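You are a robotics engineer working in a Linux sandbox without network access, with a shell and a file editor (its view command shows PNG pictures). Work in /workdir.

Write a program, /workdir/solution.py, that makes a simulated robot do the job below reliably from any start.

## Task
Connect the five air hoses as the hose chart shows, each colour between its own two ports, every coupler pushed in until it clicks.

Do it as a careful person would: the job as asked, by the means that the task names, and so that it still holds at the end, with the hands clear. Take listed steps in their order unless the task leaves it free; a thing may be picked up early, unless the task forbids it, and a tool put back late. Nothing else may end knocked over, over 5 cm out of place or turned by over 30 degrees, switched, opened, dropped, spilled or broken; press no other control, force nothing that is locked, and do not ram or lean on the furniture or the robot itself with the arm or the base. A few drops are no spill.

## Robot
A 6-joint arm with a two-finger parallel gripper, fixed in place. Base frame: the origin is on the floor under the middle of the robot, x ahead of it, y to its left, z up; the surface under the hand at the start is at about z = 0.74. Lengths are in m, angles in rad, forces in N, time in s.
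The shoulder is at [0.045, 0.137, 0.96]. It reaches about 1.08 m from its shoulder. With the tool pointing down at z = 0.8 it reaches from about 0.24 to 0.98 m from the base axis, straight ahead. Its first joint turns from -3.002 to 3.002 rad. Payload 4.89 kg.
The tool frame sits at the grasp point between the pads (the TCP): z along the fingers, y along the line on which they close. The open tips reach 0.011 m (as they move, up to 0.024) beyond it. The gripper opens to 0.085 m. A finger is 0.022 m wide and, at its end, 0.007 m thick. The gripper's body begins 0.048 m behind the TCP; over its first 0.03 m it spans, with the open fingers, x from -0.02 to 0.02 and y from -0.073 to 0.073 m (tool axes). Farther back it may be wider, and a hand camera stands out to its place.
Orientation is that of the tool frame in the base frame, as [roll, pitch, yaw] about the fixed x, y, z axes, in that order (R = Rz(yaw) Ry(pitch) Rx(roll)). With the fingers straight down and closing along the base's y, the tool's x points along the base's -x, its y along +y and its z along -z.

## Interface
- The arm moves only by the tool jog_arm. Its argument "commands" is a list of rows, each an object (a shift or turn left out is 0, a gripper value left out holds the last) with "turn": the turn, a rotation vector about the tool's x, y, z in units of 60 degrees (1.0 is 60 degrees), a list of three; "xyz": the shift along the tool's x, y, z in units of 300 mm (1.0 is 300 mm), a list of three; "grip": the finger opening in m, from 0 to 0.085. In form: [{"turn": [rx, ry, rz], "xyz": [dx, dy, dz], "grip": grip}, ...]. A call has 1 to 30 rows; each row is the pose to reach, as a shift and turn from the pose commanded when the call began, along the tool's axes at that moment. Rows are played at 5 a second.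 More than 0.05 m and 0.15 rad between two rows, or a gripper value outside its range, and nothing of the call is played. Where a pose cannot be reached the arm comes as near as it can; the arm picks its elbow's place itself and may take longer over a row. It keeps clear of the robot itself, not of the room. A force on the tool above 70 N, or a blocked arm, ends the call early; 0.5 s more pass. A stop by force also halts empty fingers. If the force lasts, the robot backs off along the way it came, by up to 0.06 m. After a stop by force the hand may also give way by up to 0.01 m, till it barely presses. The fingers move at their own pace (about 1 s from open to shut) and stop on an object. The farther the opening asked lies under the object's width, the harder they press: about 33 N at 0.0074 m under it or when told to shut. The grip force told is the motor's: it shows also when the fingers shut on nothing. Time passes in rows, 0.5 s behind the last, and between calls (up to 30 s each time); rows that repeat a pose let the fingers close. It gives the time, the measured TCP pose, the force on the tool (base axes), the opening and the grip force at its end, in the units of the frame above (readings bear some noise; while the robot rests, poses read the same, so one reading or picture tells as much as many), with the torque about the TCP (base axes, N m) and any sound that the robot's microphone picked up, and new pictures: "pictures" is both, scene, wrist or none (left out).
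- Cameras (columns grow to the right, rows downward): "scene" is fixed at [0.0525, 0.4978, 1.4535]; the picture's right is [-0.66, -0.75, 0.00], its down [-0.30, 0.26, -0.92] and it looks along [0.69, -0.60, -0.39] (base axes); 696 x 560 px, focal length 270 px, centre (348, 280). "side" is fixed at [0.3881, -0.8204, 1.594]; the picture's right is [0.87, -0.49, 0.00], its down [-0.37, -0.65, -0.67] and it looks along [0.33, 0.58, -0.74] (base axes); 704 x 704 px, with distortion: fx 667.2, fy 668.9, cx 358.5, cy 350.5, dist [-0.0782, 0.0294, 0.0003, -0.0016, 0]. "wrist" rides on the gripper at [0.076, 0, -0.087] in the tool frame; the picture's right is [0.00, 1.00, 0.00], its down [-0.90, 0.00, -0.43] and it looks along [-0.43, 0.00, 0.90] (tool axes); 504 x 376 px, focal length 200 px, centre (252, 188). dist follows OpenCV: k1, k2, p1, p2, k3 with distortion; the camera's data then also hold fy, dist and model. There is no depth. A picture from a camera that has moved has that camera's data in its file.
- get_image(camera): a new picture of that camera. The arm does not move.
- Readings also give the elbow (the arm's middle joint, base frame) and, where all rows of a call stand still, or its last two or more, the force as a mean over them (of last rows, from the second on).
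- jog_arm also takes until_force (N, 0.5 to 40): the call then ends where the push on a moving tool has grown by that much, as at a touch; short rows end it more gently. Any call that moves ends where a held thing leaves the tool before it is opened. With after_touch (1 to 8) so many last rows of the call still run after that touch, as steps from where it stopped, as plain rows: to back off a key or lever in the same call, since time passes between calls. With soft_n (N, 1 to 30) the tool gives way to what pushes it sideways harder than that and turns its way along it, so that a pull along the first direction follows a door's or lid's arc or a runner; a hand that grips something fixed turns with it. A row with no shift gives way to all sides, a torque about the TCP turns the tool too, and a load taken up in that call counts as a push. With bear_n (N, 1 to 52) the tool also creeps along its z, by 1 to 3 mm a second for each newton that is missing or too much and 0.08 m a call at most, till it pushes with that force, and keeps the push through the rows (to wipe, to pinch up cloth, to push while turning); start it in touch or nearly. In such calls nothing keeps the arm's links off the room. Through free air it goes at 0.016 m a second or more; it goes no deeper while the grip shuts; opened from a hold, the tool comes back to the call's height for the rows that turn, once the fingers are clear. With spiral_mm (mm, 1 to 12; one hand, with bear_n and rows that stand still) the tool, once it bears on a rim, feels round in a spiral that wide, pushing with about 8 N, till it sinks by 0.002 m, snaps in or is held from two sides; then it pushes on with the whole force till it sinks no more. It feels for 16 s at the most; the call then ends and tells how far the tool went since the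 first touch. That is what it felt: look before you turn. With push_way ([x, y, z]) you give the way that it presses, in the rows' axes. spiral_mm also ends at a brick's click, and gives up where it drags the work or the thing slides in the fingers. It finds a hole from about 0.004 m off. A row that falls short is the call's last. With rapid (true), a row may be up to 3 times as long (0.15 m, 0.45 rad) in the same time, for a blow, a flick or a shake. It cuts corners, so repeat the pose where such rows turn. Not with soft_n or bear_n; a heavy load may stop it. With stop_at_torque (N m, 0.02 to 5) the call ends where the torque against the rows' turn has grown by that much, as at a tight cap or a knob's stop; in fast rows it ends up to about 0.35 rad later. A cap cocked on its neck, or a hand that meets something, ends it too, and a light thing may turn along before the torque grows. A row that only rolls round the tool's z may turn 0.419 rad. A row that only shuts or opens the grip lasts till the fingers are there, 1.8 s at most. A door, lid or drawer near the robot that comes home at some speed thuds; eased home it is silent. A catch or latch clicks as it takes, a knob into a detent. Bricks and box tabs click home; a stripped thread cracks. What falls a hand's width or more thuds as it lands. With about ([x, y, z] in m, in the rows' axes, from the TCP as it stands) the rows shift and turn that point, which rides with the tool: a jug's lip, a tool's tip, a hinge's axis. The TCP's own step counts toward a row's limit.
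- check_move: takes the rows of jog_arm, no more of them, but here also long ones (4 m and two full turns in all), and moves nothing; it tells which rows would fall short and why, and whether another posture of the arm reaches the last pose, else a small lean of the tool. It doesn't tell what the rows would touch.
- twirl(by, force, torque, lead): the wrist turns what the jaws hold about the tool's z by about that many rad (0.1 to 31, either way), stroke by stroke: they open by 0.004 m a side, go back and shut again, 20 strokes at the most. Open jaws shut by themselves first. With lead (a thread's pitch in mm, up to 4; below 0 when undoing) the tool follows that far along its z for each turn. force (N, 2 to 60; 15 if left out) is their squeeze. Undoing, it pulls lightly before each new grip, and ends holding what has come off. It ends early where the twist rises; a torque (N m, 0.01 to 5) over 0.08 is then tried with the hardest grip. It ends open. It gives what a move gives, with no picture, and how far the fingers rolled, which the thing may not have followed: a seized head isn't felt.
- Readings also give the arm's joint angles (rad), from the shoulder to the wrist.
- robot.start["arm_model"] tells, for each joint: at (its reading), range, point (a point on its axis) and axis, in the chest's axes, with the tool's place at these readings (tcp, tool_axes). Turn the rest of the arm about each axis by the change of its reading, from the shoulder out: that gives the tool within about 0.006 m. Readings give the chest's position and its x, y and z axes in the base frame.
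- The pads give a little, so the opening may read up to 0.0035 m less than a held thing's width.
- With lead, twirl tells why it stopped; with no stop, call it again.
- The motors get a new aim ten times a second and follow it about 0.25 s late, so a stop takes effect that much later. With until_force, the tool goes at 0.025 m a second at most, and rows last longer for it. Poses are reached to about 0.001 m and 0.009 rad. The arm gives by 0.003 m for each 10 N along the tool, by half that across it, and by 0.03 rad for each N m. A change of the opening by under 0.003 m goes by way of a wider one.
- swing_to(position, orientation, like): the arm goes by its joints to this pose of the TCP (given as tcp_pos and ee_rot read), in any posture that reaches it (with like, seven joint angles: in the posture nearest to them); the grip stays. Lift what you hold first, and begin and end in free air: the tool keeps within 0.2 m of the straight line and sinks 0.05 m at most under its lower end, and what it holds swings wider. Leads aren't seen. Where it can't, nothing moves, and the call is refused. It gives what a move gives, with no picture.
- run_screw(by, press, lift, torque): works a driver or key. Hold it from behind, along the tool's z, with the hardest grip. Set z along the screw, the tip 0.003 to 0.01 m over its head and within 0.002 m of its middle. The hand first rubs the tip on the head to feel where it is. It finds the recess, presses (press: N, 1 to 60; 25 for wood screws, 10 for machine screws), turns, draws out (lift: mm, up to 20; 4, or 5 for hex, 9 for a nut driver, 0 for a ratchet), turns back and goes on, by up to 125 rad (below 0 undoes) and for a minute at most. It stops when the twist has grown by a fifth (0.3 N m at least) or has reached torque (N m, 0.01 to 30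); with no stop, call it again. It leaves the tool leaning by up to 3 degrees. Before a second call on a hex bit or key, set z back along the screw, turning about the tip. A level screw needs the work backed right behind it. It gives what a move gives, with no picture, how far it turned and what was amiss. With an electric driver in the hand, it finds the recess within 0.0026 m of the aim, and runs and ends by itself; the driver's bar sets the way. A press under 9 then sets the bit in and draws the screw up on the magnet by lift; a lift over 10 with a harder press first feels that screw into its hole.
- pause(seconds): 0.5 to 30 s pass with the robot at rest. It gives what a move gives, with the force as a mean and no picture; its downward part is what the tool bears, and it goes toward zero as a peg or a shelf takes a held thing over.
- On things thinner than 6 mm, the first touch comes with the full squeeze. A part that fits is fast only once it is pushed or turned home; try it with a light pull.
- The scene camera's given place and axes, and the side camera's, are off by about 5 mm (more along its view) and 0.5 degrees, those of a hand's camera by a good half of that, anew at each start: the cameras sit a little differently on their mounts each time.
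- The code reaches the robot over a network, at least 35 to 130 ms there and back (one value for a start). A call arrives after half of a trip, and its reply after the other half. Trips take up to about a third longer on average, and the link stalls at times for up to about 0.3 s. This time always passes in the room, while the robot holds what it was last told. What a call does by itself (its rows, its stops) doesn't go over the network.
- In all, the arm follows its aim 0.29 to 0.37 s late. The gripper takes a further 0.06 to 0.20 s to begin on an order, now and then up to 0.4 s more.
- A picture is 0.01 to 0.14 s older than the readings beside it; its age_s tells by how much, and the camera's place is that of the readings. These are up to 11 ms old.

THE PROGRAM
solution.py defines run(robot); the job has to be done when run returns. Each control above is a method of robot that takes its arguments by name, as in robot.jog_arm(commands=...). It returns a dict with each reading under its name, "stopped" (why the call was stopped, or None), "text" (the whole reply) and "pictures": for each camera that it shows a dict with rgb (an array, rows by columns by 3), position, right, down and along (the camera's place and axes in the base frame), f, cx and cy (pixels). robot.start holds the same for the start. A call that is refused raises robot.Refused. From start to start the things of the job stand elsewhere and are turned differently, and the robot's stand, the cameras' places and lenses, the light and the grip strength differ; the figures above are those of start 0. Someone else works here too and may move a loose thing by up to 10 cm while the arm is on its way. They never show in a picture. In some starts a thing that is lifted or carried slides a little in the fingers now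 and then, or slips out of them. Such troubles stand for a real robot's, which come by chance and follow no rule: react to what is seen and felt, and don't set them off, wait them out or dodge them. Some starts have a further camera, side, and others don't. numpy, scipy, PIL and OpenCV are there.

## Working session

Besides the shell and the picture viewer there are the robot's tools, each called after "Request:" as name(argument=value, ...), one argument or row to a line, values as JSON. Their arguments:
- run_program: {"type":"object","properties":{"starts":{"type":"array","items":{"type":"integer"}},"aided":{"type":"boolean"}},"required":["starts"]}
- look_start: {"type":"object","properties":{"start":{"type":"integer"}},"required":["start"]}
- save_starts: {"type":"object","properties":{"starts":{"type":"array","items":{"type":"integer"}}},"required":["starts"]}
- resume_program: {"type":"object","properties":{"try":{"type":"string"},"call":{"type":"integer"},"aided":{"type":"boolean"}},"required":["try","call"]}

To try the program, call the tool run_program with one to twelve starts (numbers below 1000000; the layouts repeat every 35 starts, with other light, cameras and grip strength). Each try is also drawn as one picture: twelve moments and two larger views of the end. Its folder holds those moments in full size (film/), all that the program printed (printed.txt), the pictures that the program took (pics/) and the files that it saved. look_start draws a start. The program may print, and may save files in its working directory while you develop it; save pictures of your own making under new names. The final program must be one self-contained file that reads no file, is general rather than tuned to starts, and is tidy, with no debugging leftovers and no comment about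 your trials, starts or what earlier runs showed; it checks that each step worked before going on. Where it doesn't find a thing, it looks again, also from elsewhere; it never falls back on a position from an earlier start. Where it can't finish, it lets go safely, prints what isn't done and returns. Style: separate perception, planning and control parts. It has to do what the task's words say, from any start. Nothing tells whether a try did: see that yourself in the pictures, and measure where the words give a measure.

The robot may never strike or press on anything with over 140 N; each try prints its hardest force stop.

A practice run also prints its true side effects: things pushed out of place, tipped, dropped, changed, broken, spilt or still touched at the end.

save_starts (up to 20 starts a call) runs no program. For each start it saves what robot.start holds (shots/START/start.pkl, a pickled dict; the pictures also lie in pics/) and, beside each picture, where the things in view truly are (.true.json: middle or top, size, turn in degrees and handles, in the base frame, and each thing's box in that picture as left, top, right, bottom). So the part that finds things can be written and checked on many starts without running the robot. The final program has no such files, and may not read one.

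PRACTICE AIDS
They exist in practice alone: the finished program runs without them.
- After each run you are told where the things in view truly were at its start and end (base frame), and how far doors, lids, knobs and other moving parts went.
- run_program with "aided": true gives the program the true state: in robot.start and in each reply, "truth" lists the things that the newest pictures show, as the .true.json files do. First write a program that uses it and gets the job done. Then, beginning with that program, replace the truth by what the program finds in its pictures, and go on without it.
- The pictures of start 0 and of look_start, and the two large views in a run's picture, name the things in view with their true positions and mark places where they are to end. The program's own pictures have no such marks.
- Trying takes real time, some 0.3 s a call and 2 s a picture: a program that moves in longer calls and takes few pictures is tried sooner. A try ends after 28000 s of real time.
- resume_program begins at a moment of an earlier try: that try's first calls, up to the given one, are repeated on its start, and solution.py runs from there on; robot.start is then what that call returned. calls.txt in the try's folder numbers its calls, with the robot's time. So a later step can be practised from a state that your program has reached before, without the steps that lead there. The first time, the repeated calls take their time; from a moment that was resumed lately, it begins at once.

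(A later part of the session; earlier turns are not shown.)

```bash
cd /workdir && cat src/20_view.py src/25_chart.py
```

```text
# ======================================================================================
# Perception
# ======================================================================================

def ramp(value, low, high):
    return np.clip((value - low) / (high - low), 0, 1)


def sample(image, pixels, outside=0.0):
    """Bilinear look-up of an image at pixel positions of any shape."""
    flat = pixels.reshape(-1, 2).astype(np.float32)
    padded = np.resize(flat, (len(flat) // 1024 + 1, 1024, 2))
    values = cv2.remap(image, padded, None, cv2.INTER_LINEAR, borderValue=(outside,) * 4)
    values = values.reshape((-1,) + image.shape[2:])[:len(flat)]
    return values.reshape(pixels.shape[:-1] + image.shape[2:])


class Mount:
    """How the wrist camera truly sits, against its given place, and the light's colour."""

    def __init__(self):
        self.shift, self.twist, self.white = np.zeros(3), np.eye(3), None


class View:
    """One picture of the wrist camera."""

    def __init__(self, picture, tool, opening, mount):
        self.rgb, self.tool, self.opening, self.mount = picture["rgb"], tool, opening, mount
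        self.given = Pose(np.array(picture["position"], float),
                          np.array([picture[key] for key in ("right", "down", "along")]).T)
        self.f = picture["f"]
        self.centre = np.array([picture["cx"], picture["cy"]]) - 0.5
        self.cover = self.free = self.plain = None

    @property
    def camera(self):
        return Pose(self.given.p + self.given.R @ self.mount.shift, self.given.R @ self.mount.twist)

    def depth(self, points):
        eye, axes = self.camera
        return (points - eye) @ axes[:, 2]

    def project(self, points):
        eye, axes = self.camera
        local = (points - eye) @ axes
        pixels = local[..., :2] * (self.f / np.maximum(local[..., 2:], 1e-3)) + self.centre
        return np.clip(pixels, -5000, 5000)

    def rays(self, pixels):
        flat = (np.asarray(pixels, float) - self.centre) / self.f
        return np.concatenate([flat, np.ones_like(flat[..., :1])], axis=-1) @ self.camera.R.T

    def on_level(self, pixels, height):
        rays, eye = self.rays(pixels), self.camera.p
        return eye + rays * ((height - eye[2]) / rays[..., 2:])

    @cached_property
    def maps(self):
        return colour_maps(self.rgb, self.mount.white)

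    def mask(self, solids):
        """Notes where the gripper fills the picture, and how far off the known solids are."""
        height, width = self.rgb.shape[:2]
        rays = self.rays(np.stack(np.meshgrid(np.arange(0.5, width, 2), np.arange(0.5, height, 2)), axis=-1))
        cover = np.min([solid.first_hit(self.camera.p, rays) for solid in solids], axis=0)
        self.cover = cv2.resize(np.minimum(cover, 9).astype(np.float32), (width, height), None, 0, 0, cv2.INTER_NEAREST)
        self.free = np.ones((height, width), np.float32)
        balls = hand_balls(round(self.opening, 3))
        centres = self.tool.p + balls[:, :3] @ self.tool.R.T
        pixels, depths = np.round(self.project(centres)).astype(np.int32), self.depth(centres)
        for side in (-1, 1):
            cv2.fillConvexPoly(self.free, cv2.convexHull(pixels[(balls[:, 3] == 0) & (side * balls[:, 1] > 0)]), 0)
        for pixel, depth, radius in zip(pixels, depths, balls[:, 3]):
            if radius > 0 and depth > 0.03:
                cv2.circle(self.free, pixel.tolist(), round((radius + 0.004) * self.f / depth), 0, -1)
        self.free[height * 7 // 8:] = 0
        self.plain = cv2.erode(self.free * (self.cover > 8), np.ones((3, 3), np.uint8))

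    def shows(self, points, pixels):
        """1 where nothing known hides the point at its pixel, else 0."""
        return sample(self.free, pixels) * (self.depth(points) < sample(self.cover, pixels) + 0.003)


def table_colour(view):
    """The colour of the bare table: the commonest of the paler greys."""
    pixels = view.rgb[:view.rgb.shape[0] * 3 // 5].reshape(-1, 3).astype(np.float32)
    level = pixels.mean(axis=1)
    pale = (level > np.percentile(level, 55)) & (level < np.percentile(level, 90))
    return np.median(pixels[pale], axis=0)


def colour_maps(rgb, white):
    """For each colour, how surely (0 to 1) each pixel shows it. Brass counts as yellow."""
    image = rgb.astype(np.float32) / white.astype(np.float32)
    r, g, b = image[..., 0], image[..., 1], image[..., 2]
    top = image.max(axis=2) + 0.12
    return {
        "blue": ramp(np.minimum(b - r, 2.6 * (g - r)) / top, 0.2, 0.45) * ramp((b - g) / top, 0.05, 0.15),
        "navy": ramp((b - g) / top, 0.2, 0.35),
        "red": ramp((r - g) / top, 0.2, 0.42) * ramp((g - b) / top, 0.24, 0.14),
        "green": ramp((g - np.maximum(r, b)) / top, 0.08, 0.25),
        "yellow": ramp((g - b) / top, 0.12, 0.3) * ramp((r - g) / top, -0.08, 0.02),
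        "black": ramp(top - 0.12, 0.62, 0.44) * ramp((top - 0.12 - image.min(axis=2)) / top, 0.28, 0.16),
    }


def find_rig(view):
    """The rig's rough place, from its red knob, blue port rings and cylinder caps, or None."""
    rings = cv2.GaussianBlur(view.maps["blue"], (0, 0), 1.5)
    navy = cv2.GaussianBlur(view.maps["navy"], (0, 0), 1.5)
    caps = np.array([(u + du, v, 0.048) for u in PORTS[[0, 1, 8, 9], 0]
                     for du in (-0.011, 0.011) for v in (-0.024, 0.011)])
    _, _, stats, middles = cv2.connectedComponentsWithStats((view.maps["red"] > 0.5).astype(np.uint8))
    steps = np.arange(-0.016, 0.0161, 0.002)
    shifts = np.array([(dx, dy, 0) for dx in steps for dy in steps])
    best, best_score = None, 0.3
    for middle in middles[1:][stats[1:, cv2.CC_STAT_AREA] > 30]:
        knob = view.on_level(middle, NOMINAL_TABLE + KNOB_TOP[2] - 0.005)
        knob[2] = NOMINAL_TABLE + KNOB_TOP[2]
        for yaw in np.radians(np.arange(-150, -30, 0.5)):
            axes = turn(UP * yaw)
            origins = (knob - axes @ KNOB_TOP + shifts)[:, None]
            score = (sample(rings, view.project(origins + PORTS @ axes.T)).mean(axis=1)
                     + 0.4 * sample(navy, view.project(origins + caps @ axes.T)).mean(axis=1))
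            if score.max() > best_score:
                best, best_score = Rig(origins[score.argmax(), 0], yaw), score.max()
    return best


def find_ring(view, port, reach):
    """The pixel of the middle of the port ring within reach of the expected place, or None."""
    cell, half = 0.0004, 18
    span = np.arange(-half - round(reach / cell), half + round(reach / cell) + 1) * cell
    grid = port + np.stack(np.broadcast_arrays(span[None, :], span[:, None], 0.0), axis=-1)
    pixels = view.project(grid)
    if view.depth(port) > 0.3 or pixels.min() < 0 or np.any(pixels > view.rgb.shape[1::-1]):
        return None
    patch = sample(view.rgb.astype(np.float32) / view.mount.white.astype(np.float32), pixels)
    blueness = np.minimum(patch[..., 2] - patch[..., 0], 2.2 * (patch[..., 1] - patch[..., 0]))
    blueness /= patch[..., 2] + 0.15
    radius = np.hypot(*np.mgrid[-half:half + 1, -half:half + 1]) * cell
    pattern = ramp(radius, 0.0035, 0.0051).astype(np.float32)
    match = cv2.matchTemplate(blueness, pattern, cv2.TM_CCOEFF_NORMED, mask=(radius < 0.0063).astype(np.uint8))
    match = np.nan_to_num(match, posinf=0, neginf=0)
    row, col = np.unravel_index(match.argmax(), match.shape)
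    if match[row, col] < 0.8 or not (0 < row < len(match) - 1 and 0 < col < len(match) - 1):
        return None
    if blueness[row:row + 2 * half + 1, col:col + 2 * half + 1][abs(radius - 0.0056) < 0.0006].mean() < 0.2:
        return None
    fine = [0.5 * (a - c) / (a - 2 * b + c)
            for a, b, c in (match[row, col - 1:col + 2], match[row - 1:row + 2, col])]
    return view.project(grid[row + half, col + half] + cell * np.array(fine + [0]))


def calibrate(views, rig, mount):
    """Fits the rig's place and the camera's mount to the rings; None if too few are seen."""
    state = np.r_[rig.origin, rig.yaw, mount.shift, turn_vector(mount.twist)]

    def apply(x):
        mount.shift, mount.twist = x[4:7], turn(x[7:10])
        return Rig(x[:3], x[3])

    def misfit(x):
        ports = apply(x).ports
        errors = [view.project(ports[port]) - pixel for view, port, pixel in seen]
        return np.r_[np.ravel(errors), x[4:7] / 0.03, x[7:10] / 0.05]

    for reach in (0.012, 0.005, 0.002):
        seen = [(view, i, find_ring(view, port, reach)) for view in views for i, port in enumerate(rig.ports)]
        seen = [entry for entry in seen if entry[2] is not None]
        if len(seen) < 10 or len({id(entry[0]) for entry in seen}) < 3:
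            return None
        for scale in (2.0, 0.3):
            fit = least_squares(misfit, state, loss="cauchy", f_scale=scale, x_scale=1e-3)
            state = fit.x
        rig = apply(state)
    return rig if np.median(np.abs(fit.fun)) < 0.4 else None


class Chart:
    """The leaning board. Its own coordinates: x from the middle, y up from the foot."""

    LEAN, HALF_WIDTH, LENGTH = np.radians(30), 0.21, 0.305
    LEGEND = 1e-3 * np.array([(-172.3, y) for y in (91.0, 72.5, 54.3, 36.0, 18.0)])
    WIRES = 1e-3 * np.array([(x, 189.0) for x in (-183, -124.2, -73.6, -25, 2, 29.2, 56.5, 83.8, 126.4, 183)])

    def __init__(self, foot, yaw):
        self.foot, self.yaw = foot, yaw
        self.right, self.back, _ = turn(UP * yaw).T
        self.slope = self.back * np.sin(self.LEAN) + UP * np.cos(self.LEAN)

    def to_base(self, places):
        return self.foot + places[..., :1] * self.right + places[..., 1:] * self.slope

    def distance(self, points):
        """About the distance to the board and its stand."""
        offset = points - self.foot
        front = offset @ np.cross(self.right, self.slope)
        gaps = np.stack([np.abs(offset @ self.right) - self.HALF_WIDTH, front, -offset @ self.back,
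                         offset[..., 2] - self.LENGTH * np.cos(self.LEAN), offset @ self.back - 0.2])
        return gaps.max(axis=0)

    def first_hit(self, eye, rays):
        """How many of its lengths each ray runs before it meets the board."""
        normal = np.cross(self.right, self.slope)
        run = (self.foot - eye) @ normal / (rays @ normal + 1e-9)
        offset = eye + rays * run[..., None] - self.foot
        on_board = (np.abs(offset @ self.right) < self.HALF_WIDTH) & (offset[..., 2] > 0)
        return np.where(on_board & (run > 0) & (offset @ self.slope < self.LENGTH), run, np.inf)


def find_chart(view, table):
    """The board's place, from its legend and the ends of its lines, or None."""
    maps = [cv2.GaussianBlur(view.maps[colour], (0, 0), 1.5) for colour in COLOURS]
    lines = -np.log(cv2.GaussianBlur(view.rgb.min(axis=2).astype(np.float32), (0, 0), 0.8) + 20)
    patch = Chart.LEGEND[:, None] + np.array([(-0.013, 0), (0, 0), (0.013, 0)])
    wires = Chart.WIRES[:, None] + np.array([(0, 0), (-0.012, 0), (0.012, 0)])

    def score(chart):
        pixels = view.project(chart.to_base(patch))
        legend = np.mean([sample(image, row).mean() for image, row in zip(maps, pixels)])
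        ink = sample(lines, view.project(chart.to_base(wires)))
        return legend + 2 * np.clip(ink[:, 0] - ink[:, 1:].max(axis=1), -0.1, 0.5).mean()

    _, _, stats, middles = cv2.connectedComponentsWithStats((view.maps["blue"] > 0.5).astype(np.uint8))
    charts = []
    for middle in middles[1:][stats[1:, cv2.CC_STAT_AREA] > 15]:
        for yaw in np.radians(np.arange(-125, -55, 0.7)):
            offset = Chart(UP * 0.002, yaw).to_base(Chart.LEGEND[0])
            charts.append(Chart(view.on_level(middle, table + offset[2]) - offset + UP * 0.002, yaw))
    if not charts:
        return None
    best = max(charts, key=score)

    def nudged(x):
        return Chart(best.foot + [0.002 * x[0], 0.002 * x[1], 0], best.yaw + 0.01 * x[2])

    fit = minimize(lambda x: -score(nudged(x)), np.zeros(3), method="Nelder-Mead",
                   options={"initial_simplex": np.eye(4, 3), "maxfev": 120})
    return nudged(fit.x) if -fit.fun > 0.9 else None


def read_chart(view, chart):
    """For each colour the two ports that its line joins, or None if that isn't clear."""
    def hue(ink):
        return ink / (np.abs(ink).mean(axis=1, keepdims=True) + 1e-6) - 1

    image = view.rgb.astype(np.float32) + 1
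    span = np.stack(np.meshgrid(np.linspace(-0.01, 0.01, 21), np.linspace(-0.003, 0.003, 4)), axis=-1)
    strips = sample(image, view.project(chart.to_base(Chart.WIRES[:, None, None] + span)), 1.0).mean(axis=1)
    paper = strips[:, [0, 1, 2, -3, -2, -1]].mean(axis=1)
    lines = hue((1 - strips[:, 5:-5] / paper[:, None]).sum(axis=1))
    legend = hue(1 - sample(image, view.project(chart.to_base(Chart.LEGEND))) / np.median(paper, axis=0))
    likeness = unit(lines) @ unit(legend).T
    black = np.argsort(np.linalg.norm(lines, axis=1))[:2]
    likeness[:, COLOURS.index("black")] = -1
    likeness[black, COLOURS.index("black")] = 2
    wiring = {colour: tuple(np.flatnonzero(likeness.argmax(axis=1) == i).tolist())
              for i, colour in enumerate(COLOURS)}
    clear = likeness.max(axis=1).min() > 0.8 and all(len(ports) == 2 for ports in wiring.values())
    return wiring if clear else None
```

```bash
cd /workdir && cat src/30_hose.py src/50_kin.py
```

```text
VOXEL = 0.0025


def hose_cloud(views, colour, rig, chart):
    """The points over the table that show the colour from nearly every side."""
    heights = rig.table + VOXEL * np.arange(1, 110)
    cells = []
    for view in views:
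        lit = (view.maps[colour] * (view.plain if colour == "black" else view.free) > 0.6).astype(np.uint8)
        lit -= cv2.morphologyEx(lit, cv2.MORPH_OPEN, np.ones((31, 31), np.uint8))
        pixels = np.argwhere(lit)[:, ::-1]
        pixels = pixels[::1 + len(pixels) // 1500]
        points = rig.to_rig(view.on_level(pixels[:, None], heights[heights < view.camera.p[2] - 0.06, None]))
        points = points[(np.abs(points[..., 0] - 0.3) < 0.75) & (np.abs(points[..., 1]) < 0.45)]
        cells.append((np.round(points / VOXEL).astype(np.int64) + 512) @ [1 << 20, 1 << 10, 1])
    cells = np.unique(np.concatenate(cells))
    points = rig.to_base(VOXEL * ((cells[:, None] >> [20, 10, 0] & 1023) - 512))
    tally = np.zeros((len(points), 3), np.float32)
    for view in views:
        pixels = view.project(points)
        shown = view.shows(points, pixels)
        hit = shown * ramp(sample(view.maps[colour], pixels), 0.1, 0.7)
        tally += np.stack([hit, shown - hit, hit * sample(view.plain, pixels)], axis=1)
        hopeful = tally[:, 1] < 0.25 * len(views)
        points, tally = points[hopeful], tally[hopeful]
    hits, misses, plain_hits = tally.T
    points = points[(hits > 2.4) & (misses < 0.25 * hits) & ((plain_hits > 1.5) | (colour != "black"))]
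    points = points[(rig.distance(points) > 0.002) & ((chart.distance(points) > 0.015) | (points[:, 2] < rig.table + 0.016))]
    return points[cKDTree(points).query_ball_point(points, 0.006, return_length=True) > 3]


# The stretches of a coupler and its hose: from, to, radius, whether of brass.
COUPLER_PARTS = ((0.0, 0.0015, 0.0022, True), (0.0015, NIPPLE_END, NIPPLE_RADIUS, True),
                 (NIPPLE_END, BODY_FLAT_END, 0.0078, False), (BODY_FLAT_END, BODY_END, 0.0064, False),
                 (BODY_END, NUT_END, NUT_RADIUS, True), (NUT_END, 0.06, HOSE_RADIUS, False))


class Patch:
    """The pixels of a view round a place, to compare with a drawn coupler."""

    def __init__(self, view, colour, middle, reach, count):
        self.eye, self.colour = view.camera.p, colour
        self.pixel_size = max(view.depth(middle), 0.03) / view.f
        radius = reach / self.pixel_size
        step = max(1.0, radius * np.sqrt(np.pi / count))
        offsets = np.stack(np.meshgrid(*[np.arange(-radius, radius, step)] * 2), axis=-1)
        pixels = np.round(view.project(middle) + offsets[np.linalg.norm(offsets, axis=-1) < radius])
        shown = view.shows(middle, pixels) > 0.9
        pixels, self.share = pixels[shown], shown.mean()
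        self.blur = 0.8 * step * self.pixel_size + 0.0002
        self.rays = unit(view.rays(pixels))
        self.body, self.brass = sample(view.maps[colour], pixels), sample(view.maps["yellow"], pixels)
        others = [sample(view.maps[other], pixels) for other in COLOURS if other not in (colour, "yellow", "black")]
        self.weight = 1 - 0.8 * np.max(others, axis=0)
        self.doubt = (1 - sample(view.plain, pixels)) * (colour == "black")

    def draw(self, tips, axes):
        """For each coupler: how far each pixel shows its colour, shows brass, and lies near it."""
        offset = self.eye - tips
        cos = axes @ self.rays.T
        sin = np.sqrt(np.maximum(1 - cos ** 2, 0.01))
        aside = np.abs(np.cross(offset, axes) @ self.rays.T) / sin
        back = (cos * (offset @ self.rays.T) - np.sum(offset * axes, axis=1, keepdims=True)) / sin ** 2
        body, brass, nearest = 0.0, 0.0, np.inf
        for start, end, radius, is_brass in COUPLER_PARTS:
            bulge = np.sqrt(np.maximum(radius ** 2 - aside ** 2, 0)) * np.abs(cos)
            gap = np.maximum(aside - radius, np.maximum(start - back, back - end) * sin - bulge)
            cover = np.clip(0.5 - gap / (2 * self.blur), 0, 1)
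            room = 1 - body - brass
            cover = np.where(cos < 0, np.minimum(cover, room), cover)
            kept = 1 - np.maximum(cover - room, 0) / (body + brass + 1e-9)
            body, brass = body * kept + cover * (not is_brass), brass * kept + cover * is_brass
            nearest = np.minimum(nearest, gap) if end <= NUT_END else nearest
        return body, brass, ramp(nearest, 0.0045 + self.blur, 0.002 + self.blur)

    def compare(self, tips, axes):
        """By coupler, channel and pixel: the errors, and what they would be on a bare table."""
        body, brass, near = self.draw(tips, axes)
        if self.colour == "yellow":
            drawn, errors = [body + brass], [body + brass - self.body]
        else:
            drawn = [body, 1.5 * brass]
            errors = [(body - self.body) * np.where(body < self.body, 1 - self.doubt, 1), 1.5 * (brass - self.brass)]
        return np.stack(errors, axis=1) * (near * self.weight)[:, None], np.stack(drawn, axis=1) * self.weight


def patches_at(views, colour, middle, reach, count, most=5):
    patches = [Patch(view, colour, middle, reach, count) for view in views if view.depth(middle) > 0.04]
    return sorted((patch for patch in patches if patch.share > 0.35), key=lambda patch: patch.pixel_size)[:most]


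def likeness(patches, tips, axes):
    """For each coupler: 1 for a perfect match, 0 for no better than a bare table."""
    error, bare = sum(np.sum(np.square(patch.compare(tips, axes)), axis=-1) for patch in patches)
    return np.mean(1 - (error + 2) / (bare + 2), axis=1)


def is_sure(coupler):
    """Yellow is judged without the contrast of its brass ends, so it has to match better."""
    return coupler.score > (0.87 if coupler.colour == "yellow" else 0.6)


def fit_coupler(views, coupler):
    """The coupler's pose that best explains the nearest views."""
    middle = behind_tip(coupler, GRIP_AT)
    patches = patches_at(views, coupler.colour, middle, 0.032, 3000)
    if len(patches) < 2:
        return coupler._replace(score=0.0)
    sides = np.array([across(coupler.axis), np.cross(coupler.axis, across(coupler.axis))])

    def pose(x):
        axis = unit(coupler.axis + x[:, 3:] @ sides / 0.02)
        return middle + x[:, :3] + GRIP_AT * axis, axis

    def errors(x):
        return np.concatenate([patch.compare(*pose(x))[0].reshape(len(x), -1) for patch in patches], axis=1)

    tips, axes = pose(descend(errors, np.zeros(5))[None])
    return Coupler(coupler.colour, tips[0], axes[0], likeness(patches, tips, axes)[0])


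def match(view, coupler):
    """How well one view shows the coupler where it is said to be; 0 if it is hidden."""
    patches = patches_at([view], coupler.colour, behind_tip(coupler, GRIP_AT), 0.032, 3000)
    return likeness(patches, coupler.tip[None], coupler.axis[None])[0] if patches else 0.0


def settle(coupler, table):
    """The coupler laid exactly flat, if it seems to lie on the bare table."""
    middle = behind_tip(coupler, GRIP_AT)
    if middle[2] > table + BODY_RADIUS + 0.0013 or abs(coupler.axis[2]) > 0.14:
        return coupler
    axis = unit(coupler.axis * [1, 1, 0])
    return coupler._replace(tip=np.r_[middle[:2], table + BODY_RADIUS] + GRIP_AT * axis, axis=axis)


def descend(errors, x, rounds=12, probe=0.0003):
    """Gauss-Newton steps for a function that takes many parameter rows (in m) at once."""
    for _ in range(rounds):
        values = errors(x + np.r_[np.eye(len(x)), -np.eye(len(x)), np.zeros((1, len(x)))] * probe)
        slopes = (values[:len(x)] - values[len(x):-1]) / (2 * probe)
        step = -np.linalg.solve(slopes @ slopes.T + 1e4 * np.eye(len(x)), slopes @ values[-1])
        tries = x + np.array([0, 0.5, 1, 2, 4])[:, None] * step
        best = np.sum(errors(tries) ** 2, axis=1).argmin()
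        x = tries[best]
        if best == 0 or np.abs(step).max() < 2e-5:
            break
    return x


def find_couplers(views, colour, cloud, most=9):
    """The couplers at the thick places of a hose's cloud, the surest first."""
    index = np.arange(160) + 0.5
    rise, around = 1 - index / 80, index * 2.399963
    ways = np.c_[np.sqrt(1 - rise ** 2) * np.cos(around), np.sqrt(1 - rise ** 2) * np.sin(around), rise]
    axes = np.tile(ways, (3, 1))
    lengths = np.repeat(GRIP_AT + np.array([-0.005, 0, 0.005]), len(ways))[:, None]
    crowd = cKDTree(cloud).query_ball_point(cloud, 0.009, return_length=True)
    found = []
    while len(cloud) and crowd.max() > 45 and most:
        distance = np.linalg.norm(cloud - cloud[crowd.argmax()], axis=1)
        middle = cloud[distance < 0.016].mean(axis=0)
        crowd[distance < 0.024], most = 0, most - 1
        patches = patches_at(views, colour, middle, 0.034, 500)
        if len(patches) >= 2:
            scores = likeness(patches, middle + lengths * axes, axes)
            flipped = np.where(axes @ axes[scores.argmax()] < -0.5, scores, -np.inf)
            fits = [fit_coupler(views, Coupler(colour, middle + lengths[i] * axes[i], axes[i], 0.0))
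                    for i in (scores.argmax(), flipped.argmax())]
            best = max(fits, key=lambda fit: fit.score)
            if is_sure(best):
                found.append(best)
                crowd[np.linalg.norm(cloud - behind_tip(best, GRIP_AT), axis=1) < 0.03] = 0
    found.sort(key=lambda coupler: -coupler.score)
    return [coupler for i, coupler in enumerate(found) if all(apart(coupler, other) > 0.014 for other in found[:i])]


def fit_held(view, held):
    """Where the coupler sits between the pads (tool frame), starting from where it should."""
    R, middle = view.tool.R, behind_tip(held, GRIP_AT)
    patch = Patch(view, held.colour, view.tool.p + R @ middle, 0.04, 20000)
    sight = unit(middle - R.T @ (view.camera.p - view.tool.p))
    ways = np.array([np.cross(sight, [0, 1, 0]), [0, 1, 0], sight])
    sides = np.array([np.cross(held.axis, [0, 1, 0]), [0, 1, 0]])
    stiffness = np.array([100, 1000, 1000, 300, 1000])

    def pose(x):
        axis = unit(held.axis + x[:, 3:] @ sides / 0.02)
        return view.tool.p + (middle + x[:, :3] @ ways + GRIP_AT * axis) @ R.T, axis @ R.T

    def errors(x):
        return np.c_[patch.compare(*pose(x))[0].reshape(len(x), -1), x * stiffness]

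    starts = np.outer(np.arange(-0.012, 0.0121, 0.002), np.eye(5)[0])
    tips, axes = pose(descend(errors, starts[np.sum(errors(starts) ** 2, axis=1).argmin()])[None])
    return in_tool(view.tool, Coupler(held.colour, tips[0], axes[0], likeness([patch], tips, axes)[0]))


# ======================================================================================
# Planning
# ======================================================================================

class Kinematics:
    """The arm's posture (elbow up, wrist outward) for a pose of the tool."""

    def __init__(self, start):
        model = start["arm_model"]
        points, axes = np.array(model["point"]), np.array(model["axis"])

        def in_plane(v):
            return np.linalg.norm(v - axes[1] * (v @ axes[1]))

        self.shoulder = np.array(start["chest position"]) + points[0]
        self.upper_arm, self.forearm = in_plane(points[3] - points[1]), in_plane(points[4] - points[3])
        self.offset = (points[5] - points[0]) @ axes[1]
        self.wrist = abs((points[6] - points[5]) @ axes[5])
        self.hand = (np.array(model["tcp"]) - points[5]) @ axes[6]
        self.spin_limit = model["range"][6][1] - 0.08

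    def angles(self, pose):
        """The arm's heading and the hand's pitch, side lean and spin."""
        x, y, _ = pose.p - self.hand * pose.R[:, 2] - self.shoulder
        heading = np.arctan2(y, x) - np.arcsin(min(1.0, self.offset / np.hypot(x, y)))
        m = turn(-UP * heading) @ pose.R @ FINGERS_DOWN
        return np.array([heading, np.arctan2(m[0, 2], m[2, 2]), -np.arcsin(np.clip(m[1, 2], -1, 1)),
                         np.arctan2(m[1, 0], m[1, 1])])

    def joints(self, pose):
        """The elbow, the forearm's end, the wrist's bend and its centre; None out of reach."""
        heading, pitch, lean, spin = self.angles(pose)
        if abs(spin) > self.spin_limit or abs(lean) > 1.2 or not -1.6 < pitch < 1.0:
            return None
        ahead, left, _ = turn(UP * heading).T
        centre = pose.p - self.hand * pose.R[:, 2]
        bend = centre + self.wrist * unit(np.cross(left, pose.R[:, 2]))
        end = bend - self.offset * left
        span = np.linalg.norm(end - self.shoulder)
        if not 0.25 < span < self.upper_arm + self.forearm - 0.012:
            return None
        way = (end - self.shoulder) / span
        along = (span ** 2 + self.upper_arm ** 2 - self.forearm ** 2) / (2 * span)
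        elbow = self.shoulder + way * along + np.cross(way, left) * np.sqrt(self.upper_arm ** 2 - along ** 2)
        return elbow, end, bend, centre

    def between(self, start, goal, step=0.04, turn_step=0.13):
        """Poses from start (left out) to goal that turn the wrist within its limits."""
        first, last = self.angles(start), self.angles(goal)
        count = max(1, int(np.ceil(np.linalg.norm(goal.p - start.p) / step)))
        while True:
            shares = np.linspace(0, 1, count + 1)[:, None]
            angles = first + (last - first) * shares
            turns = Rotation.from_euler("Z", angles[:, :1]) * Rotation.from_euler("YXZ", angles[:, 1:])
            largest = (turns[:-1].inv() * turns[1:]).magnitude().max()
            if largest <= turn_step:
                break
            count = max(count + 1, int(count * largest / turn_step))
        places = start.p + (goal.p - start.p) * shares
        return [Pose(p, R @ FINGERS_DOWN) for p, R in zip(places[1:], turns.as_matrix()[1:])]


def aim_camera(camera_in_tool, eye, target, heading=0.0, lift=0.3):
    """The tool pose that puts the camera at eye, with the target above the fingers in the picture."""
    level = turn(UP * heading) @ FINGERS_DOWN @ camera_in_tool.R
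    sight, wanted = level @ np.array([0, -np.sin(lift), np.cos(lift)]), unit(target - eye)
    swing = unit(np.cross(sight, wanted)) * np.arccos(np.clip(sight @ wanted, -1, 1))
    R = turn(swing) @ level @ camera_in_tool.R.T
    return Pose(eye - R @ camera_in_tool.p, R)
```

```bash
cd /workdir && cat src/55_plan.py
```

```text
Grasp = namedtuple("Grasp", "cost coupler pose opening way_in")
Lay = namedtuple("Lay", "cost port spot")

TRAVEL_OPENING, HOLD_OPENING, RELEASE_OPENING = 0.028, 0.015, 0.024

# Eye and target in the rig's frame, and the hand's heading.
CALIBRATION_VIEWS = (((0.11, -0.04, 0.22), (0.11, 0, 0.056), 0.0), ((0.25, 0, 0.22), (0.33, 0, 0.056), -1.5),
                     ((0.36, -0.13, 0.16), (0.36, 0, 0.056), 0.0), ((0.53, -0.03, 0.22), (0.53, 0, 0.056), 0.0),
                     ((0.44, 0, 0.22), (0.36, 0, 0.056), 1.3))


def grip_pose(point, axis, side, slant, depth):
    """The tool pose that comes in from the side, at a slant to the axis.

    The pads' deepest corner passes the axis by depth; their foremost corner is level with the point.
    """
    z, x = np.cos(slant) * axis - np.sin(slant) * side, np.sin(slant) * axis + np.cos(slant) * side
    corner = point - 0.022 * np.sin(slant) * axis - depth * side
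    return Pose(corner - finger_reach(HOLD_OPENING) * z + 0.011 * x, np.array([x, np.cross(z, x), z]).T)


def upright_pose(held, tip, side, tilt=np.zeros(3)):
    """The tool pose that stands the held coupler at tip, with the hand to that side."""
    hand_side = across(held.axis, np.array([0.0, 0.0, -1.0]))
    frame = np.array([held.axis, hand_side, np.cross(held.axis, hand_side)])
    R = turn(tilt) @ np.array([-UP, side, np.cross(-UP, side)]).T @ frame
    return Pose(tip - R @ held.tip, R)


class Scene:
    """What is known of the table: the solid things, the hoses and which ports are taken."""

    def __init__(self, rig, chart, wiring):
        self.rig, self.chart, self.wiring = rig, chart, wiring
        self.seated, self.clouds = set(), {}

    def ends_in(self, colour):
        return [port for port in self.wiring[colour] if port in self.seated]

    def ends_out(self, colour):
        return [port for port in self.wiring[colour] if port not in self.seated]

    def seated_coupler(self, colour, port):
        return Coupler(colour, self.rig.ports[port] - SEATED_DEPTH * UP, -UP, 1.0)

    def nut(self, port):
        return self.rig.ports[port] + (NUT_END - SEATED_DEPTH) * UP

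    def side_of(self, point):
        """1 on the chart's side of the row, -1 on the robot's."""
        return 1 if self.rig.to_rig(point)[1] > 0 else -1

    def distance(self, points):
        """The distance to the nearest solid thing on the table."""
        posts = [PORTS[port][:, None] + [[-0.008, 0.008], [-0.008, 0.008], [0, 0.033]] for port in self.seated]
        return np.min([self.rig.distance(points), self.chart.distance(points),
                       box_distance(self.rig.to_rig(points), np.array(posts))], axis=0)

    def arch(self, colour):
        """About where a connected hose runs."""
        first, last = map(self.nut, self.wiring[colour])
        height = np.sqrt(2 * (HOSE_LENGTH[colour] / np.pi) ** 2 - np.sum((last - first) ** 2) / 4)
        angle = np.linspace(0, np.pi, 80)[:, None]
        return (first + last) / 2 + (last - first) / 2 * np.cos(angle) + height * UP * np.sin(angle)

    def half_arch(self, port, spot):
        """About where a hose runs from its seated end down to a spot on the table."""
        share = np.linspace(0, 1, 80)[:, None]
        return self.nut(port) + (spot - self.nut(port)) * share ** 1.5 + 0.07 * UP * np.sin(np.pi * share) * (1 - share / 2)

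    def hoses(self, without=None):
        """A search tree of the points of all hoses but one."""
        parts = [np.full((1, 3), 9.0)]
        for colour in set(COLOURS) - {without}:
            cloud = self.clouds.get(colour, np.zeros((0, 3)))
            parts.append(cloud[self.rig.distance(cloud) > 0.012] if self.ends_out(colour) else self.arch(colour))
        return cKDTree(np.concatenate(parts))


class Planner:
    """Finds poses and ways for the hand that keep clear of the scene."""

    def __init__(self, kinematics, camera_in_tool, scene):
        self.kinematics, self.camera_in_tool, self.scene = kinematics, camera_in_tool, scene

    def room(self, poses, opening, hoses, held=None):
        """For each pose, the gap to anything solid (-1 out of reach) and the gap to the hoses."""
        balls = hand_balls(opening)
        if held is not None:
            stations = [0.003, 0.008, 0.018, 0.03]
            balls = np.r_[balls, np.c_[behind_tip(held, stations), [0.003, 0.003, 0.008, 0.008]]]
        joints = [self.kinematics.joints(pose) for pose in poses]
        solid, soft = np.full(len(poses), -1.0), np.zeros(len(poses))
        able = [i for i, found in enumerate(joints) if found is not None]
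        if able:
            elbow, end, bend, centre = np.array([joints[i] for i in able]).transpose(1, 0, 2)
            links = np.stack([centre, bend, (bend + end) / 2, end, 0.75 * end + 0.25 * elbow], axis=1)
            points = np.concatenate([[poses[i].p + balls[:, :3] @ poses[i].R.T for i in able], links], axis=1)
            radii = np.r_[balls[:, 3], [0.055] * links.shape[1]]
            gaps = np.minimum(self.scene.distance(points), points[..., 2] - self.scene.rig.table + 0.001)
            solid[able] = (gaps - radii).min(axis=1)
            soft[able] = (hoses.query(points, distance_upper_bound=0.08)[0] - radii).min(axis=1)
        return solid, soft

    def route(self, start, goal, opening, held=None, allowed=None):
        """The cost and the waypoints of the best way from start to goal, or None."""
        back, hoses = self.scene.rig.back, self.scene.hoses(held and held.colour)

        def exits(pose):
            steps = [0.05 * UP, 0.12 * UP, 0.2 * UP, 0.3 * UP, -0.08 * pose.R[:, 2], -0.16 * pose.R[:, 2],
                     0.04 * UP - 0.06 * back, 0.12 * UP - 0.12 * back, 0.28 * UP - 0.12 * back]
            return [(0.0, pose)] + [(leg(pose, moved(pose, step)), moved(pose, step)) for step in steps]

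        def leg(first, last):
            poses = self.kinematics.between(first, last, 0.012)
            solid, soft = self.room(poses, opening, hoses, held)
            places = np.array([pose.p for pose in poses])
            away = np.linalg.norm(places - np.array([start.p, goal.p])[:, None], axis=2)
            margin = np.minimum(0.02, (np.minimum(end_gaps, 0.02)[:, None] - 0.002 + 0.12 * away).min(axis=0))
            if np.any(solid < margin) or (allowed and not all(map(allowed, poses))):
                return np.inf
            return np.linalg.norm(last.p - first.p) + 3 * np.clip(0.015 - soft, 0, 0.04).sum()

        end_gaps = np.maximum(self.room([start, goal], opening, hoses, held)[0], 0)
        pairs = sorted(((out + home, np.linalg.norm(last.p - first.p), first, last)
                        for out, first in exits(start) for home, last in exits(goal)), key=lambda e: e[0] + e[1])
        best = (np.inf, None)
        for cost, length, first, last in pairs:
            if cost + length >= best[0] - 0.02:
                break
            best = min(best, (cost + leg(first, last), [first, last, goal]), key=lambda e: e[0])
        return best if best[0] < np.inf else None

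    def view_pose(self, eye, target):
        """A clear pose that looks at the target from eye, or from nearer to the robot; or None."""
        inward = unit((self.kinematics.shoulder - eye) * [1, 1, 0])
        poses = [aim_camera(self.camera_in_tool, eye + pull * inward, target) for pull in np.arange(0, 0.4, 0.02)]
        solid, soft = self.room(poses, TRAVEL_OPENING, self.scene.hoses())
        return next((pose for pose, gap in zip(poses, np.minimum(solid, soft)) if gap > 0.02), None)

    def views_round(self, target, distance, count, twist=0.0):
        """Clear poses that see the target from well-spread sides."""
        ways = [UP] + [turn(UP * (around + twist)) @ [np.sin(lean), 0, np.cos(lean)]
                       for lean in (0.35, 0.62) for around in np.arange(12) * np.pi / 6]
        options = [(way, reach, heading) for way in ways for reach in (distance, distance + 0.08, distance + 0.16)
                   for heading in (0.0, -1.2, 1.2)
                   if self.scene.rig.first_hit(target + reach * way, -way[None])[0] > reach - 0.012]
        poses = [aim_camera(self.camera_in_tool, target + reach * way, target, heading)
                 for way, reach, heading in options]
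        solid, soft = self.room(poses, TRAVEL_OPENING, self.scene.hoses())
        options = [(way, 2.5 * reach + 0.1 * abs(heading), pose) for (way, reach, heading), pose, gap
                   in zip(options, poses, np.minimum(solid - 0.01, soft)) if gap > 0.015]
        chosen = []
        while options and len(chosen) < count:
            others = np.array([way for way, _, _ in chosen] or [UP])
            chosen.append(max(options, key=lambda e: np.linalg.norm(others - e[0], axis=1).min() - e[1]))
        chosen.sort(key=lambda e: np.arctan2(e[0][1], -e[0][0]))
        return [pose for _, _, pose in chosen]

    def grasps(self, coupler):
        """The ways to grip a coupler so that it can be plugged, the best first."""
        return self._grasps(coupler, behind_tip(coupler, 0.0095), np.radians([50, 60, 40, 32]), (0.028, 0.022),
                            HOLD_OPENING, 0.0035)

    def _grasps(self, coupler, point, slants, openings, width, least_depth):
        table, up, options = self.scene.rig.table, across(coupler.axis), []
        for roll in np.radians(np.r_[-180:-20:10, -20:20:4, 20:180:10]):
            side = turn(coupler.axis * roll) @ up
            for slant in slants:
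                for opening in openings:
                    pose, balls = grip_pose(point, coupler.axis, side, slant, 0.0), hand_balls(opening)
                    spare = (pose.p[2] + balls[:, :3] @ pose.R[2] - balls[:, 3]).min() - table - 0.0012
                    depth = min(0.009, spare / max(side[2], 0.01))
                    if depth >= least_depth and pose.R[2, 2] < -0.3:
                        pose = moved(pose, -depth * side)
                        cost = (0.5 * abs(slant - slants[0]) + 0.3 * abs(pose.R[2, 1]) + 40 * (openings[0] - opening)
                                + 200 * max(0.006 - depth, 0) + 20 * (0.009 - depth))
                        options += [Grasp(cost, coupler, pose, opening, way)
                                    for way in (across(pose.R[:, 1]), -pose.R[:, 2])]
        hoses, rated = self.scene.hoses(coupler.colour), []
        for grasp in sorted(options, key=lambda option: option.cost):
            if rated and grasp.cost > min(other.cost for other in rated) + 0.15:
                break
            way_in = [moved(grasp.pose, step * grasp.way_in) for step in (0, 0.006, 0.015, 0.028, 0.045)]
            solid, soft = self.room(way_in, grasp.opening, hoses)
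            if solid.min() > 0.0015:
                shut_solid, shut_soft = self.room(way_in[:3], width, hoses)
                pads = grasp.pose.p + hand_balls(grasp.opening)[hand_balls(grasp.opening)[:, 3] == 0, :3] @ grasp.pose.R.T
                pinch = min(hoses.query(pads)[0].min(), shut_soft[0] if shut_soft[0] > 0 else 1)
                cost = (grasp.cost + 60 * max(0.008 - self._side_gap(way_in[0], grasp.opening), 0)
                        + 500 * max(0.004 - pinch, 0) + 4 * np.clip(0.008 - soft, 0, 0.04).sum())
                rated += [grasp._replace(cost=cost)] * bool(shut_solid.min() > 0.001)
        return sorted(rated, key=lambda grasp: grasp.cost)

    def _side_gap(self, pose, opening):
        balls = hand_balls(opening)
        return (self.scene.distance(pose.p + balls[:, :3] @ pose.R.T) - balls[:, 3]).min()

    def lay(self, coupler):
        """For a hose's first coupler: its port, and an open spot for the other end to come down on."""
        scene, rig, colour = self.scene, self.scene.rig, coupler.colour
        side, reach, hoses, lays = scene.side_of(coupler.tip), 0.86 * HOSE_LENGTH[colour], scene.hoses(colour), []
        for port, other in (scene.wiring[colour], scene.wiring[colour][::-1]):
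            onward = unit(rig.ports[other] - rig.ports[port])
            if onward @ coupler.axis > 0.4:
                continue
            crowding = sum(np.linalg.norm(rig.ports[taken] - rig.ports[other]) < 0.08 for taken in scene.seated)
            for out in (0.13, 0.15, 0.11, 0.17) if side > 0 else (0.115, 0.13):
                spot = rig.ports[port] + side * out * rig.back + np.sqrt(reach ** 2 - out ** 2) * onward
                spot[2] = rig.table + 0.003
                resting = Coupler(colour, spot, unit(unit((spot - rig.ports[port]) * [1, 1, 0]) - 0.6 * UP), 1.0)
                cost = min([grasp.cost for grasp in self.grasps(resting)] + [3.0]) + 0.3 * crowding
                cost += 15 * max(0.03 - hoses.query(spot)[0], 0) + 15 * max(0.07 - scene.chart.distance(spot), 0)
                lays.append(Lay(cost + 0.02 * len(lays), port, spot))
        return min(lays, key=lambda lay: lay.cost)

    def above_port(self, held, port, height):
        """The pose with the held coupler upright so high over the port, the hand where it has most room."""
        rig, hoses = self.scene.rig, self.scene.hoses(held.colour)
        headings = np.radians([0, -10, 10, -20, 20])
        seats = [upright_pose(held, rig.ports[port] - SEATED_DEPTH * UP, turn(UP * heading) @ -rig.back)
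                 for heading in headings]
        solid = self.room(seats, RELEASE_OPENING, hoses)[0]
        return moved(seats[np.argmax(np.minimum(solid, 0.003) - 0.004 * np.abs(headings))], (SEATED_DEPTH + height) * UP)

    def laying(self, held, lay):
        """Waypoints from the hose hanging clear over the spot down to over the port."""
        rig, length = self.scene.rig, HOSE_LENGTH[held.colour]
        last = rig.ports[lay.port] + 0.03 * UP
        onward = rig.along * np.sign((lay.spot - last) @ rig.along)
        first = lay.spot - 0.115 * onward + (length - 0.055) * UP
        tips = [last + (first - last) * [1 - np.sin(angle), 1 - np.sin(angle), np.cos(angle)]
                for angle in np.linspace(0, np.pi / 2, 7)]
        leans = 0.7 * np.array([1, 1, 1, 0.9, 0.7, 0.4, 0.15, 0])
        poses = [upright_pose(held, tip, -rig.back, lean * np.cross(UP, onward))
                 for tip, lean in zip([first + 0.06 * UP] + tips, leans)]
        return [pose for pose in poses[:-1] if self.kinematics.joints(pose) is not None]

    def on_leash(self, held, start):
        """A test of poses: the held end stays near its hose's seated end, and on its side of the row."""
        scene = self.scene
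        anchor, side = scene.nut(scene.ends_in(held.colour)[0]), scene.side_of(in_base(start, held).tip)

        def stretch(pose):
            return np.linalg.norm(behind_tip(in_base(pose, held), NUT_END) - anchor)

        longest = max(0.85 * HOSE_LENGTH[held.colour], stretch(start) + 0.01)
        return lambda pose: stretch(pose) < longest and side * scene.rig.to_rig(in_base(pose, held).tip)[1] > -0.03
```

```bash
cd /workdir && cat src/70_arm.py src/80_job.py
```

```text
# ======================================================================================
# Control
# ======================================================================================

COMPLIANCE = 0.00025


class Arm:
    """Moves the tool along lists of poses and keeps the newest readings."""

    def __init__(self, robot):
        self.robot, self.kinematics, self.mount = robot, Kinematics(robot.start), Mount()
        self.clicks = 0
        self._note(robot.start)
        given = View(robot.start["pictures"]["wrist"], self.pose, self.opening, self.mount).given
        self.camera_in_tool = Pose(self.pose.R.T @ (given.p - self.pose.p), self.pose.R.T @ given.R)

    def _note(self, reply):
        self.pose = Pose(np.array(reply["tcp_pos"]), Rotation.from_euler("xyz", reply["ee_rot"]).as_matrix())
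        self.opening = reply["opening"]
        self.force = np.array(reply.get("mean force", reply["wrist_force"]))
        self.stopped = reply["stopped"]
        self.clicks += any(word in str(reply.get("heard", "")) for word in ("snap", "click"))

    def follow(self, poses, grip=None, **options):
        """Plays the poses; False if the arm was stopped on the way."""
        for first in range(0, len(poses), 30):
            p, R = self.pose
            rows = [{"xyz": (R.T @ (pose.p - p) / 0.3).tolist(),
                     "turn": (turn_vector(R.T @ pose.R) / (np.pi / 3)).tolist()}
                    for pose in poses[first:first + 30]]
            if grip is not None:
                rows = [dict(row, grip=float(grip)) for row in rows]
            self._note(self.robot.jog_arm(commands=rows, **options))
            if self.stopped:
                return False
        return True

    def move(self, *goals, step=0.04, grip=None, **options):
        poses = [self.pose]
        for goal in goals:
            if goal is not poses[-1]:
                poses += self.kinematics.between(poses[-1], goal, step)
        return self.follow(poses[1:], grip, **options)

    def shift(self, way, **options):
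        return self.move(moved(self.pose, way), **options)

    def reach(self, goal):
        """Moves to a pose near by and corrects what is left."""
        for _ in range(3):
            self.move(goal, step=0.012)
            if np.linalg.norm(self.pose.p - goal.p) < 0.0004:
                break

    def ease(self):
        """Gives way to the force on the tool until it hardly presses."""
        for _ in range(3):
            self.rest(0.5)
            if np.linalg.norm(self.force) < 2.0:
                break
            self.shift(self.force * COMPLIANCE)

    def rest(self, seconds):
        self._note(self.robot.pause(seconds=seconds))

    def set_grip(self, width):
        self.follow([self.pose] * 4, width)

    def look(self):
        self.rest(0.5)
        picture = self.robot.get_image(camera="wrist")["pictures"]["wrist"]
        return View(picture, self.pose, self.opening, self.mount)


class Setback(Exception):
    """A step did not work; the job goes on from a new look."""


class Job:
    TRIES = 10

    def __init__(self, robot):
        self.arm = Arm(robot)
        self.scene = self.planner = None
        self.sides, self.hints, self.tries = {}, {}, Counter()

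    # ---- Looking ---------------------------------------------------------------------

    def look_from(self, eye, target, heading=0.0):
        """A view from high up, taken before the scene is known."""
        arm = self.arm
        inward = unit((arm.kinematics.shoulder - eye) * [1, 1, 0])
        for pull in np.arange(0, 0.5, 0.01):
            pose = aim_camera(arm.camera_in_tool, eye + pull * inward, target, heading)
            if arm.kinematics.joints(pose) is not None:
                arm.move(pose)
                break
        return arm.look()

    def set_up(self):
        """Finds the rig, calibrates the camera on its ports and reads the chart."""
        rig = None
        for x, y in ((0.6, -0.2), (0.55, 0.0), (0.5, -0.35), (0.7, -0.1), (0.4, -0.1), (0.6, 0.25)):
            view = self.look_from(np.array([x, y, 1.22]), np.array([x + 0.06, y, NOMINAL_TABLE]))
            self.arm.mount.white = table_colour(view)
            rough = find_rig(view)
            rig = rough and calibrate([self.look_from(rough.to_base(eye), rough.to_base(target), heading)
                                       for eye, target, heading in CALIBRATION_VIEWS], rough, self.arm.mount)
            if rig:
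                break
        else:
            raise Setback("the row of valves and cylinders was not found")
        for u, v, w in ((0.25, -0.1, 0.4), (0.1, -0.02, 0.36), (0.42, -0.02, 0.36), (0.25, 0.03, 0.33)):
            view = self.look_from(rig.to_base((u, v, w)), rig.to_base((0.125 + u / 2, 0.32, 0.13)))
            chart = find_chart(view, rig.table)
            wiring = chart and read_chart(view, chart)
            if wiring:
                self.scene = Scene(rig, chart, wiring)
                self.planner = Planner(self.arm.kinematics, self.arm.camera_in_tool, self.scene)
                return
        raise Setback("the hose chart could not be read")

    def look(self):
        view = self.arm.look()
        view.mask([self.scene.rig, self.scene.chart])
        return view

    def look_round(self, poses):
        return [self.look() for pose in poses if pose is not None and self.go(pose)]

    def survey(self):
        """Looks over the whole table and notes where the loose hoses run."""
        rig, shift = self.scene.rig, 0.03 * (sum(self.tries.values()) % 3 - 1)
        columns = (0.0, 0.31, 0.62)
        views = self.look_round(
            self.planner.view_pose(rig.to_base((u + shift, v, 0.43)), rig.to_base((u + shift, aim, 0)))
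            for v, aim, order in ((-0.25, -0.02, 1), (-0.02, 0.02, -1), (0.16, 0.04, 1)) for u in columns[::order])
        self.note_hoses(views)
        return views

    def note_hoses(self, views, middle=None):
        """Renews the hoses' clouds, all of them or those parts that lie round the middle."""
        scene = self.scene
        for colour in filter(scene.ends_out, COLOURS):
            cloud = hose_cloud(views, colour, scene.rig, scene.chart)
            if middle is not None:
                old = scene.clouds[colour]
                cloud = np.r_[cloud[np.linalg.norm(cloud - middle, axis=1) < 0.12],
                              old[np.linalg.norm(old - middle, axis=1) >= 0.12]]
            scene.clouds[colour] = cloud

    def free_couplers(self, views, colour, middle=None):
        scene = self.scene
        cloud = scene.clouds[colour]
        if middle is not None:
            cloud = cloud[np.linalg.norm(cloud - middle, axis=1) < 0.12]
        seated = [scene.seated_coupler(colour, port) for port in scene.ends_in(colour)]
        found = [settle(coupler, scene.rig.table) for coupler in find_couplers(views, colour, cloud)]
        return [coupler for coupler in found if all(apart(coupler, other) > 0.01 for other in seated)][:2 - len(seated)]

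    def inspect(self, colour, place, distance):
        """The views from round a place and the free coupler nearest to it, or None."""
        views = self.look_round(self.planner.views_round(place, distance, 4, 0.2 * self.tries[colour]))
        self.note_hoses(views, place)
        found = self.free_couplers(views, colour, place)
        return views, min(found, key=lambda coupler: np.linalg.norm(coupler.tip - place), default=None)

    # ---- Moving ----------------------------------------------------------------------

    def go(self, goal, opening=TRAVEL_OPENING):
        """Takes the empty hand to a pose; False if there is no way or the arm was stopped."""
        route = self.planner.route(self.arm.pose, goal, opening)
        return route is not None and self.arm.move(*route[1], grip=opening)

    def carry(self, *goals):
        done = self.arm.move(*goals, step=0.022)
        if self.arm.opening < 0.009:
            raise Setback("the coupler slipped out of the fingers")
        if not done:
            raise Setback("the arm was stopped while it carried a coupler")

    def let_go(self):
        """Opens the fingers a little and draws them off."""
        arm = self.arm
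        arm.set_grip(RELEASE_OPENING)
        hoses = self.scene.hoses()
        ways = [moved(arm.pose, 0.045 * way) for way in (-arm.pose.R[:, 2], across(arm.pose.R[:, 1]))]
        gaps = np.minimum(self.planner.room(ways, RELEASE_OPENING, hoses)[0], 0.004)
        arm.move(ways[gaps.argmax()], step=0.015)

    # ---- One end of a hose -----------------------------------------------------------

    def pick(self, views, coupler):
        """Grips the coupler and lifts it a little; gives its pose in the tool frame."""
        arm = self.arm
        grasp = next((grasp for grasp in self.planner.grasps(coupler)[:4]
                      if self.go(moved(grasp.pose, 0.04 * grasp.way_in), grasp.opening)), None)
        if grasp is None:
            raise Setback("there is no way to the coupler")
        view = self.look()
        seen = settle(fit_coupler(views + [view], coupler), self.scene.rig.table)
        if not is_sure(seen._replace(score=match(view, seen) + 0.05)) or apart(seen, coupler) > 0.004:
            raise Setback("the coupler is not where it was")
        pose = moved(grasp.pose, behind_tip(seen, GRIP_AT) - behind_tip(coupler, GRIP_AT))
        arm.reach(moved(pose, 0.016 * grasp.way_in))
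        arm.shift(-0.016 * grasp.way_in, step=0.004, until_force=6)
        if (arm.pose.p - pose.p) @ grasp.way_in > 0.003:
            raise Setback("a finger came down on something")
        arm.set_grip(0.0)
        if not 0.012 < arm.opening < 0.0178:
            raise Setback("the fingers did not shut on the coupler")
        held = in_tool(arm.pose, seen)
        self.carry(moved(arm.pose, 0.03 * grasp.way_in))
        return held._replace(tip=held.tip * [1, 0, 1], axis=unit(held.axis * [1, 0, 1]))

    def bring(self, held, port, lay):
        """Carries the coupler to over its port; a first end lays its hose down on the way."""
        planner, pose = self.planner, self.arm.pose
        above = planner.above_port(held, port, 0.02)
        if lay:
            laying = planner.laying(held, lay)
            route = planner.route(pose, laying[0], HOLD_OPENING, held)
            onward = laying[1:] + [above]
        else:
            route, onward = planner.route(pose, above, HOLD_OPENING, held, planner.on_leash(held, pose)), []
        if route is None:
            raise Setback("there is no way to the port")
        self.carry(*route[1])
        if onward:
            self.arm.rest(1.0)
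            self.carry(*onward)

    def check_hold(self, held):
        """The coupler's pose in the fingers as the camera shows it."""
        seen = fit_held(self.look(), held)
        slid = np.linalg.norm(seen.tip - held.tip) > 0.003 or seen.axis @ held.axis < np.cos(0.14)
        return seen if slid and is_sure(seen) else held

    def plug(self, held, port):
        """Pushes the coupler in till it clicks, and tries it with a light pull."""
        arm, ring = self.arm, self.scene.rig.ports[port]
        held = self.check_hold(held)
        arm.reach(self.planner.above_port(held, port, 0.004))
        clicks = arm.clicks
        arm.shift(-0.022 * UP, step=0.003, until_force=22)
        if arm.clicks == clicks and ring[2] - in_base(arm.pose, held).tip[2] > 0.006:
            arm.shift(-0.006 * UP, step=0.002, until_force=18)
        if arm.clicks == clicks:
            arm.ease()
            arm.follow([arm.pose] * 3, bear_n=28, spiral_mm=6, push_way=(arm.pose.R.T @ -UP).tolist())
        arm.ease()
        arm.shift(0.004 * UP, step=0.002, until_force=5)
        holds = arm.force[2] < -2.5
        arm.ease()
        if not holds or arm.clicks == clicks:
            raise Setback("the coupler did not click in")

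    def choose_first_end(self):
        """The cheapest coupler to begin a hose with, of those that leave room for the rest."""
        views, scene = self.survey(), self.scene
        loose = [colour for colour in COLOURS if not scene.ends_in(colour) and self.tries[colour] < self.TRIES]
        for colour in loose:
            if len(scene.clouds[colour]):
                self.sides[colour] = scene.side_of(np.median(scene.clouds[colour][scene.rig.distance(scene.clouds[colour]) > 0.02], axis=0))

        def blocks(colour):
            low, high = scene.wiring[colour]
            return sum(low < port < high for other in loose if self.sides.get(other) == 1 for port in scene.wiring[other])

        def rank(colour):
            return blocks(colour), -self.sides.get(colour, 0), HOSE_LENGTH[colour] > 0.45

        options, first = [], [colour for colour in loose if rank(colour) == min(map(rank, loose))]
        for colour in first:
            for coupler in self.free_couplers(views, colour):
                grasps = self.planner.grasps(coupler)
                if grasps:
                    options.append((grasps[0].cost + self.planner.lay(coupler).cost + 0.3 * self.tries[colour], coupler))
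        return first[0], min(options, key=lambda option: option[0], default=(0, None))[1]

    def connect_end(self, colour, place):
        scene = self.scene
        self.tries[colour] += 1
        views, coupler = self.inspect(colour, place, 0.2)
        if coupler is None:
            raise Setback("the coupler is not where it was expected")
        lay = None if scene.ends_in(colour) else self.planner.lay(coupler)
        port = lay.port if lay else scene.ends_out(colour)[0]
        held = self.pick(views, coupler)
        self.bring(held, port, lay)
        self.plug(held, port)
        scene.seated.add(port)
        scene.clouds[colour] = np.zeros((0, 3))
        if lay:
            self.hints[colour] = lay.spot + 0.012 * UP
            scene.clouds[colour] = scene.half_arch(port, lay.spot)
        self.let_go()

    def step(self):
        scene = self.scene
        begun = [colour for colour in COLOURS if len(scene.ends_in(colour)) == 1 and self.tries[colour] < self.TRIES]
        if begun and begun[0] in self.hints:
            return self.connect_end(begun[0], self.hints.pop(begun[0]))
        if begun:
            colour, coupler = begun[0], next(iter(self.free_couplers(self.survey(), begun[0])), None)
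        else:
            colour, coupler = self.choose_first_end()
        if coupler is None:
            self.tries[colour] += 3
            raise Setback("no coupler can be gripped")
        return self.connect_end(coupler.colour, behind_tip(coupler, GRIP_AT))

    def run(self):
        self.set_up()
        scene = self.scene
        while any(scene.ends_out(colour) and self.tries[colour] < self.TRIES for colour in COLOURS):
            try:
                self.step()
            except Setback as setback:
                self.recover(setback)
        self.go(self.planner.view_pose(scene.rig.to_base((0.3, -0.3, 0.45)), scene.rig.to_base((0.3, 0, 0.05))))
        for colour in COLOURS:
            for port in scene.ends_out(colour):
                print(f"Not done: the {colour} hose is not connected to {PORT_NAMES[port]}.")

    def recover(self, setback):
        if self.arm.pose.p[2] < self.scene.rig.table + 0.12 or self.arm.opening < 0.02:
            self.let_go()


def run(robot):
    try:
        Job(robot).run()
    except Setback as setback:
        print(f"Not done: no hose is connected, as {setback}.")
```

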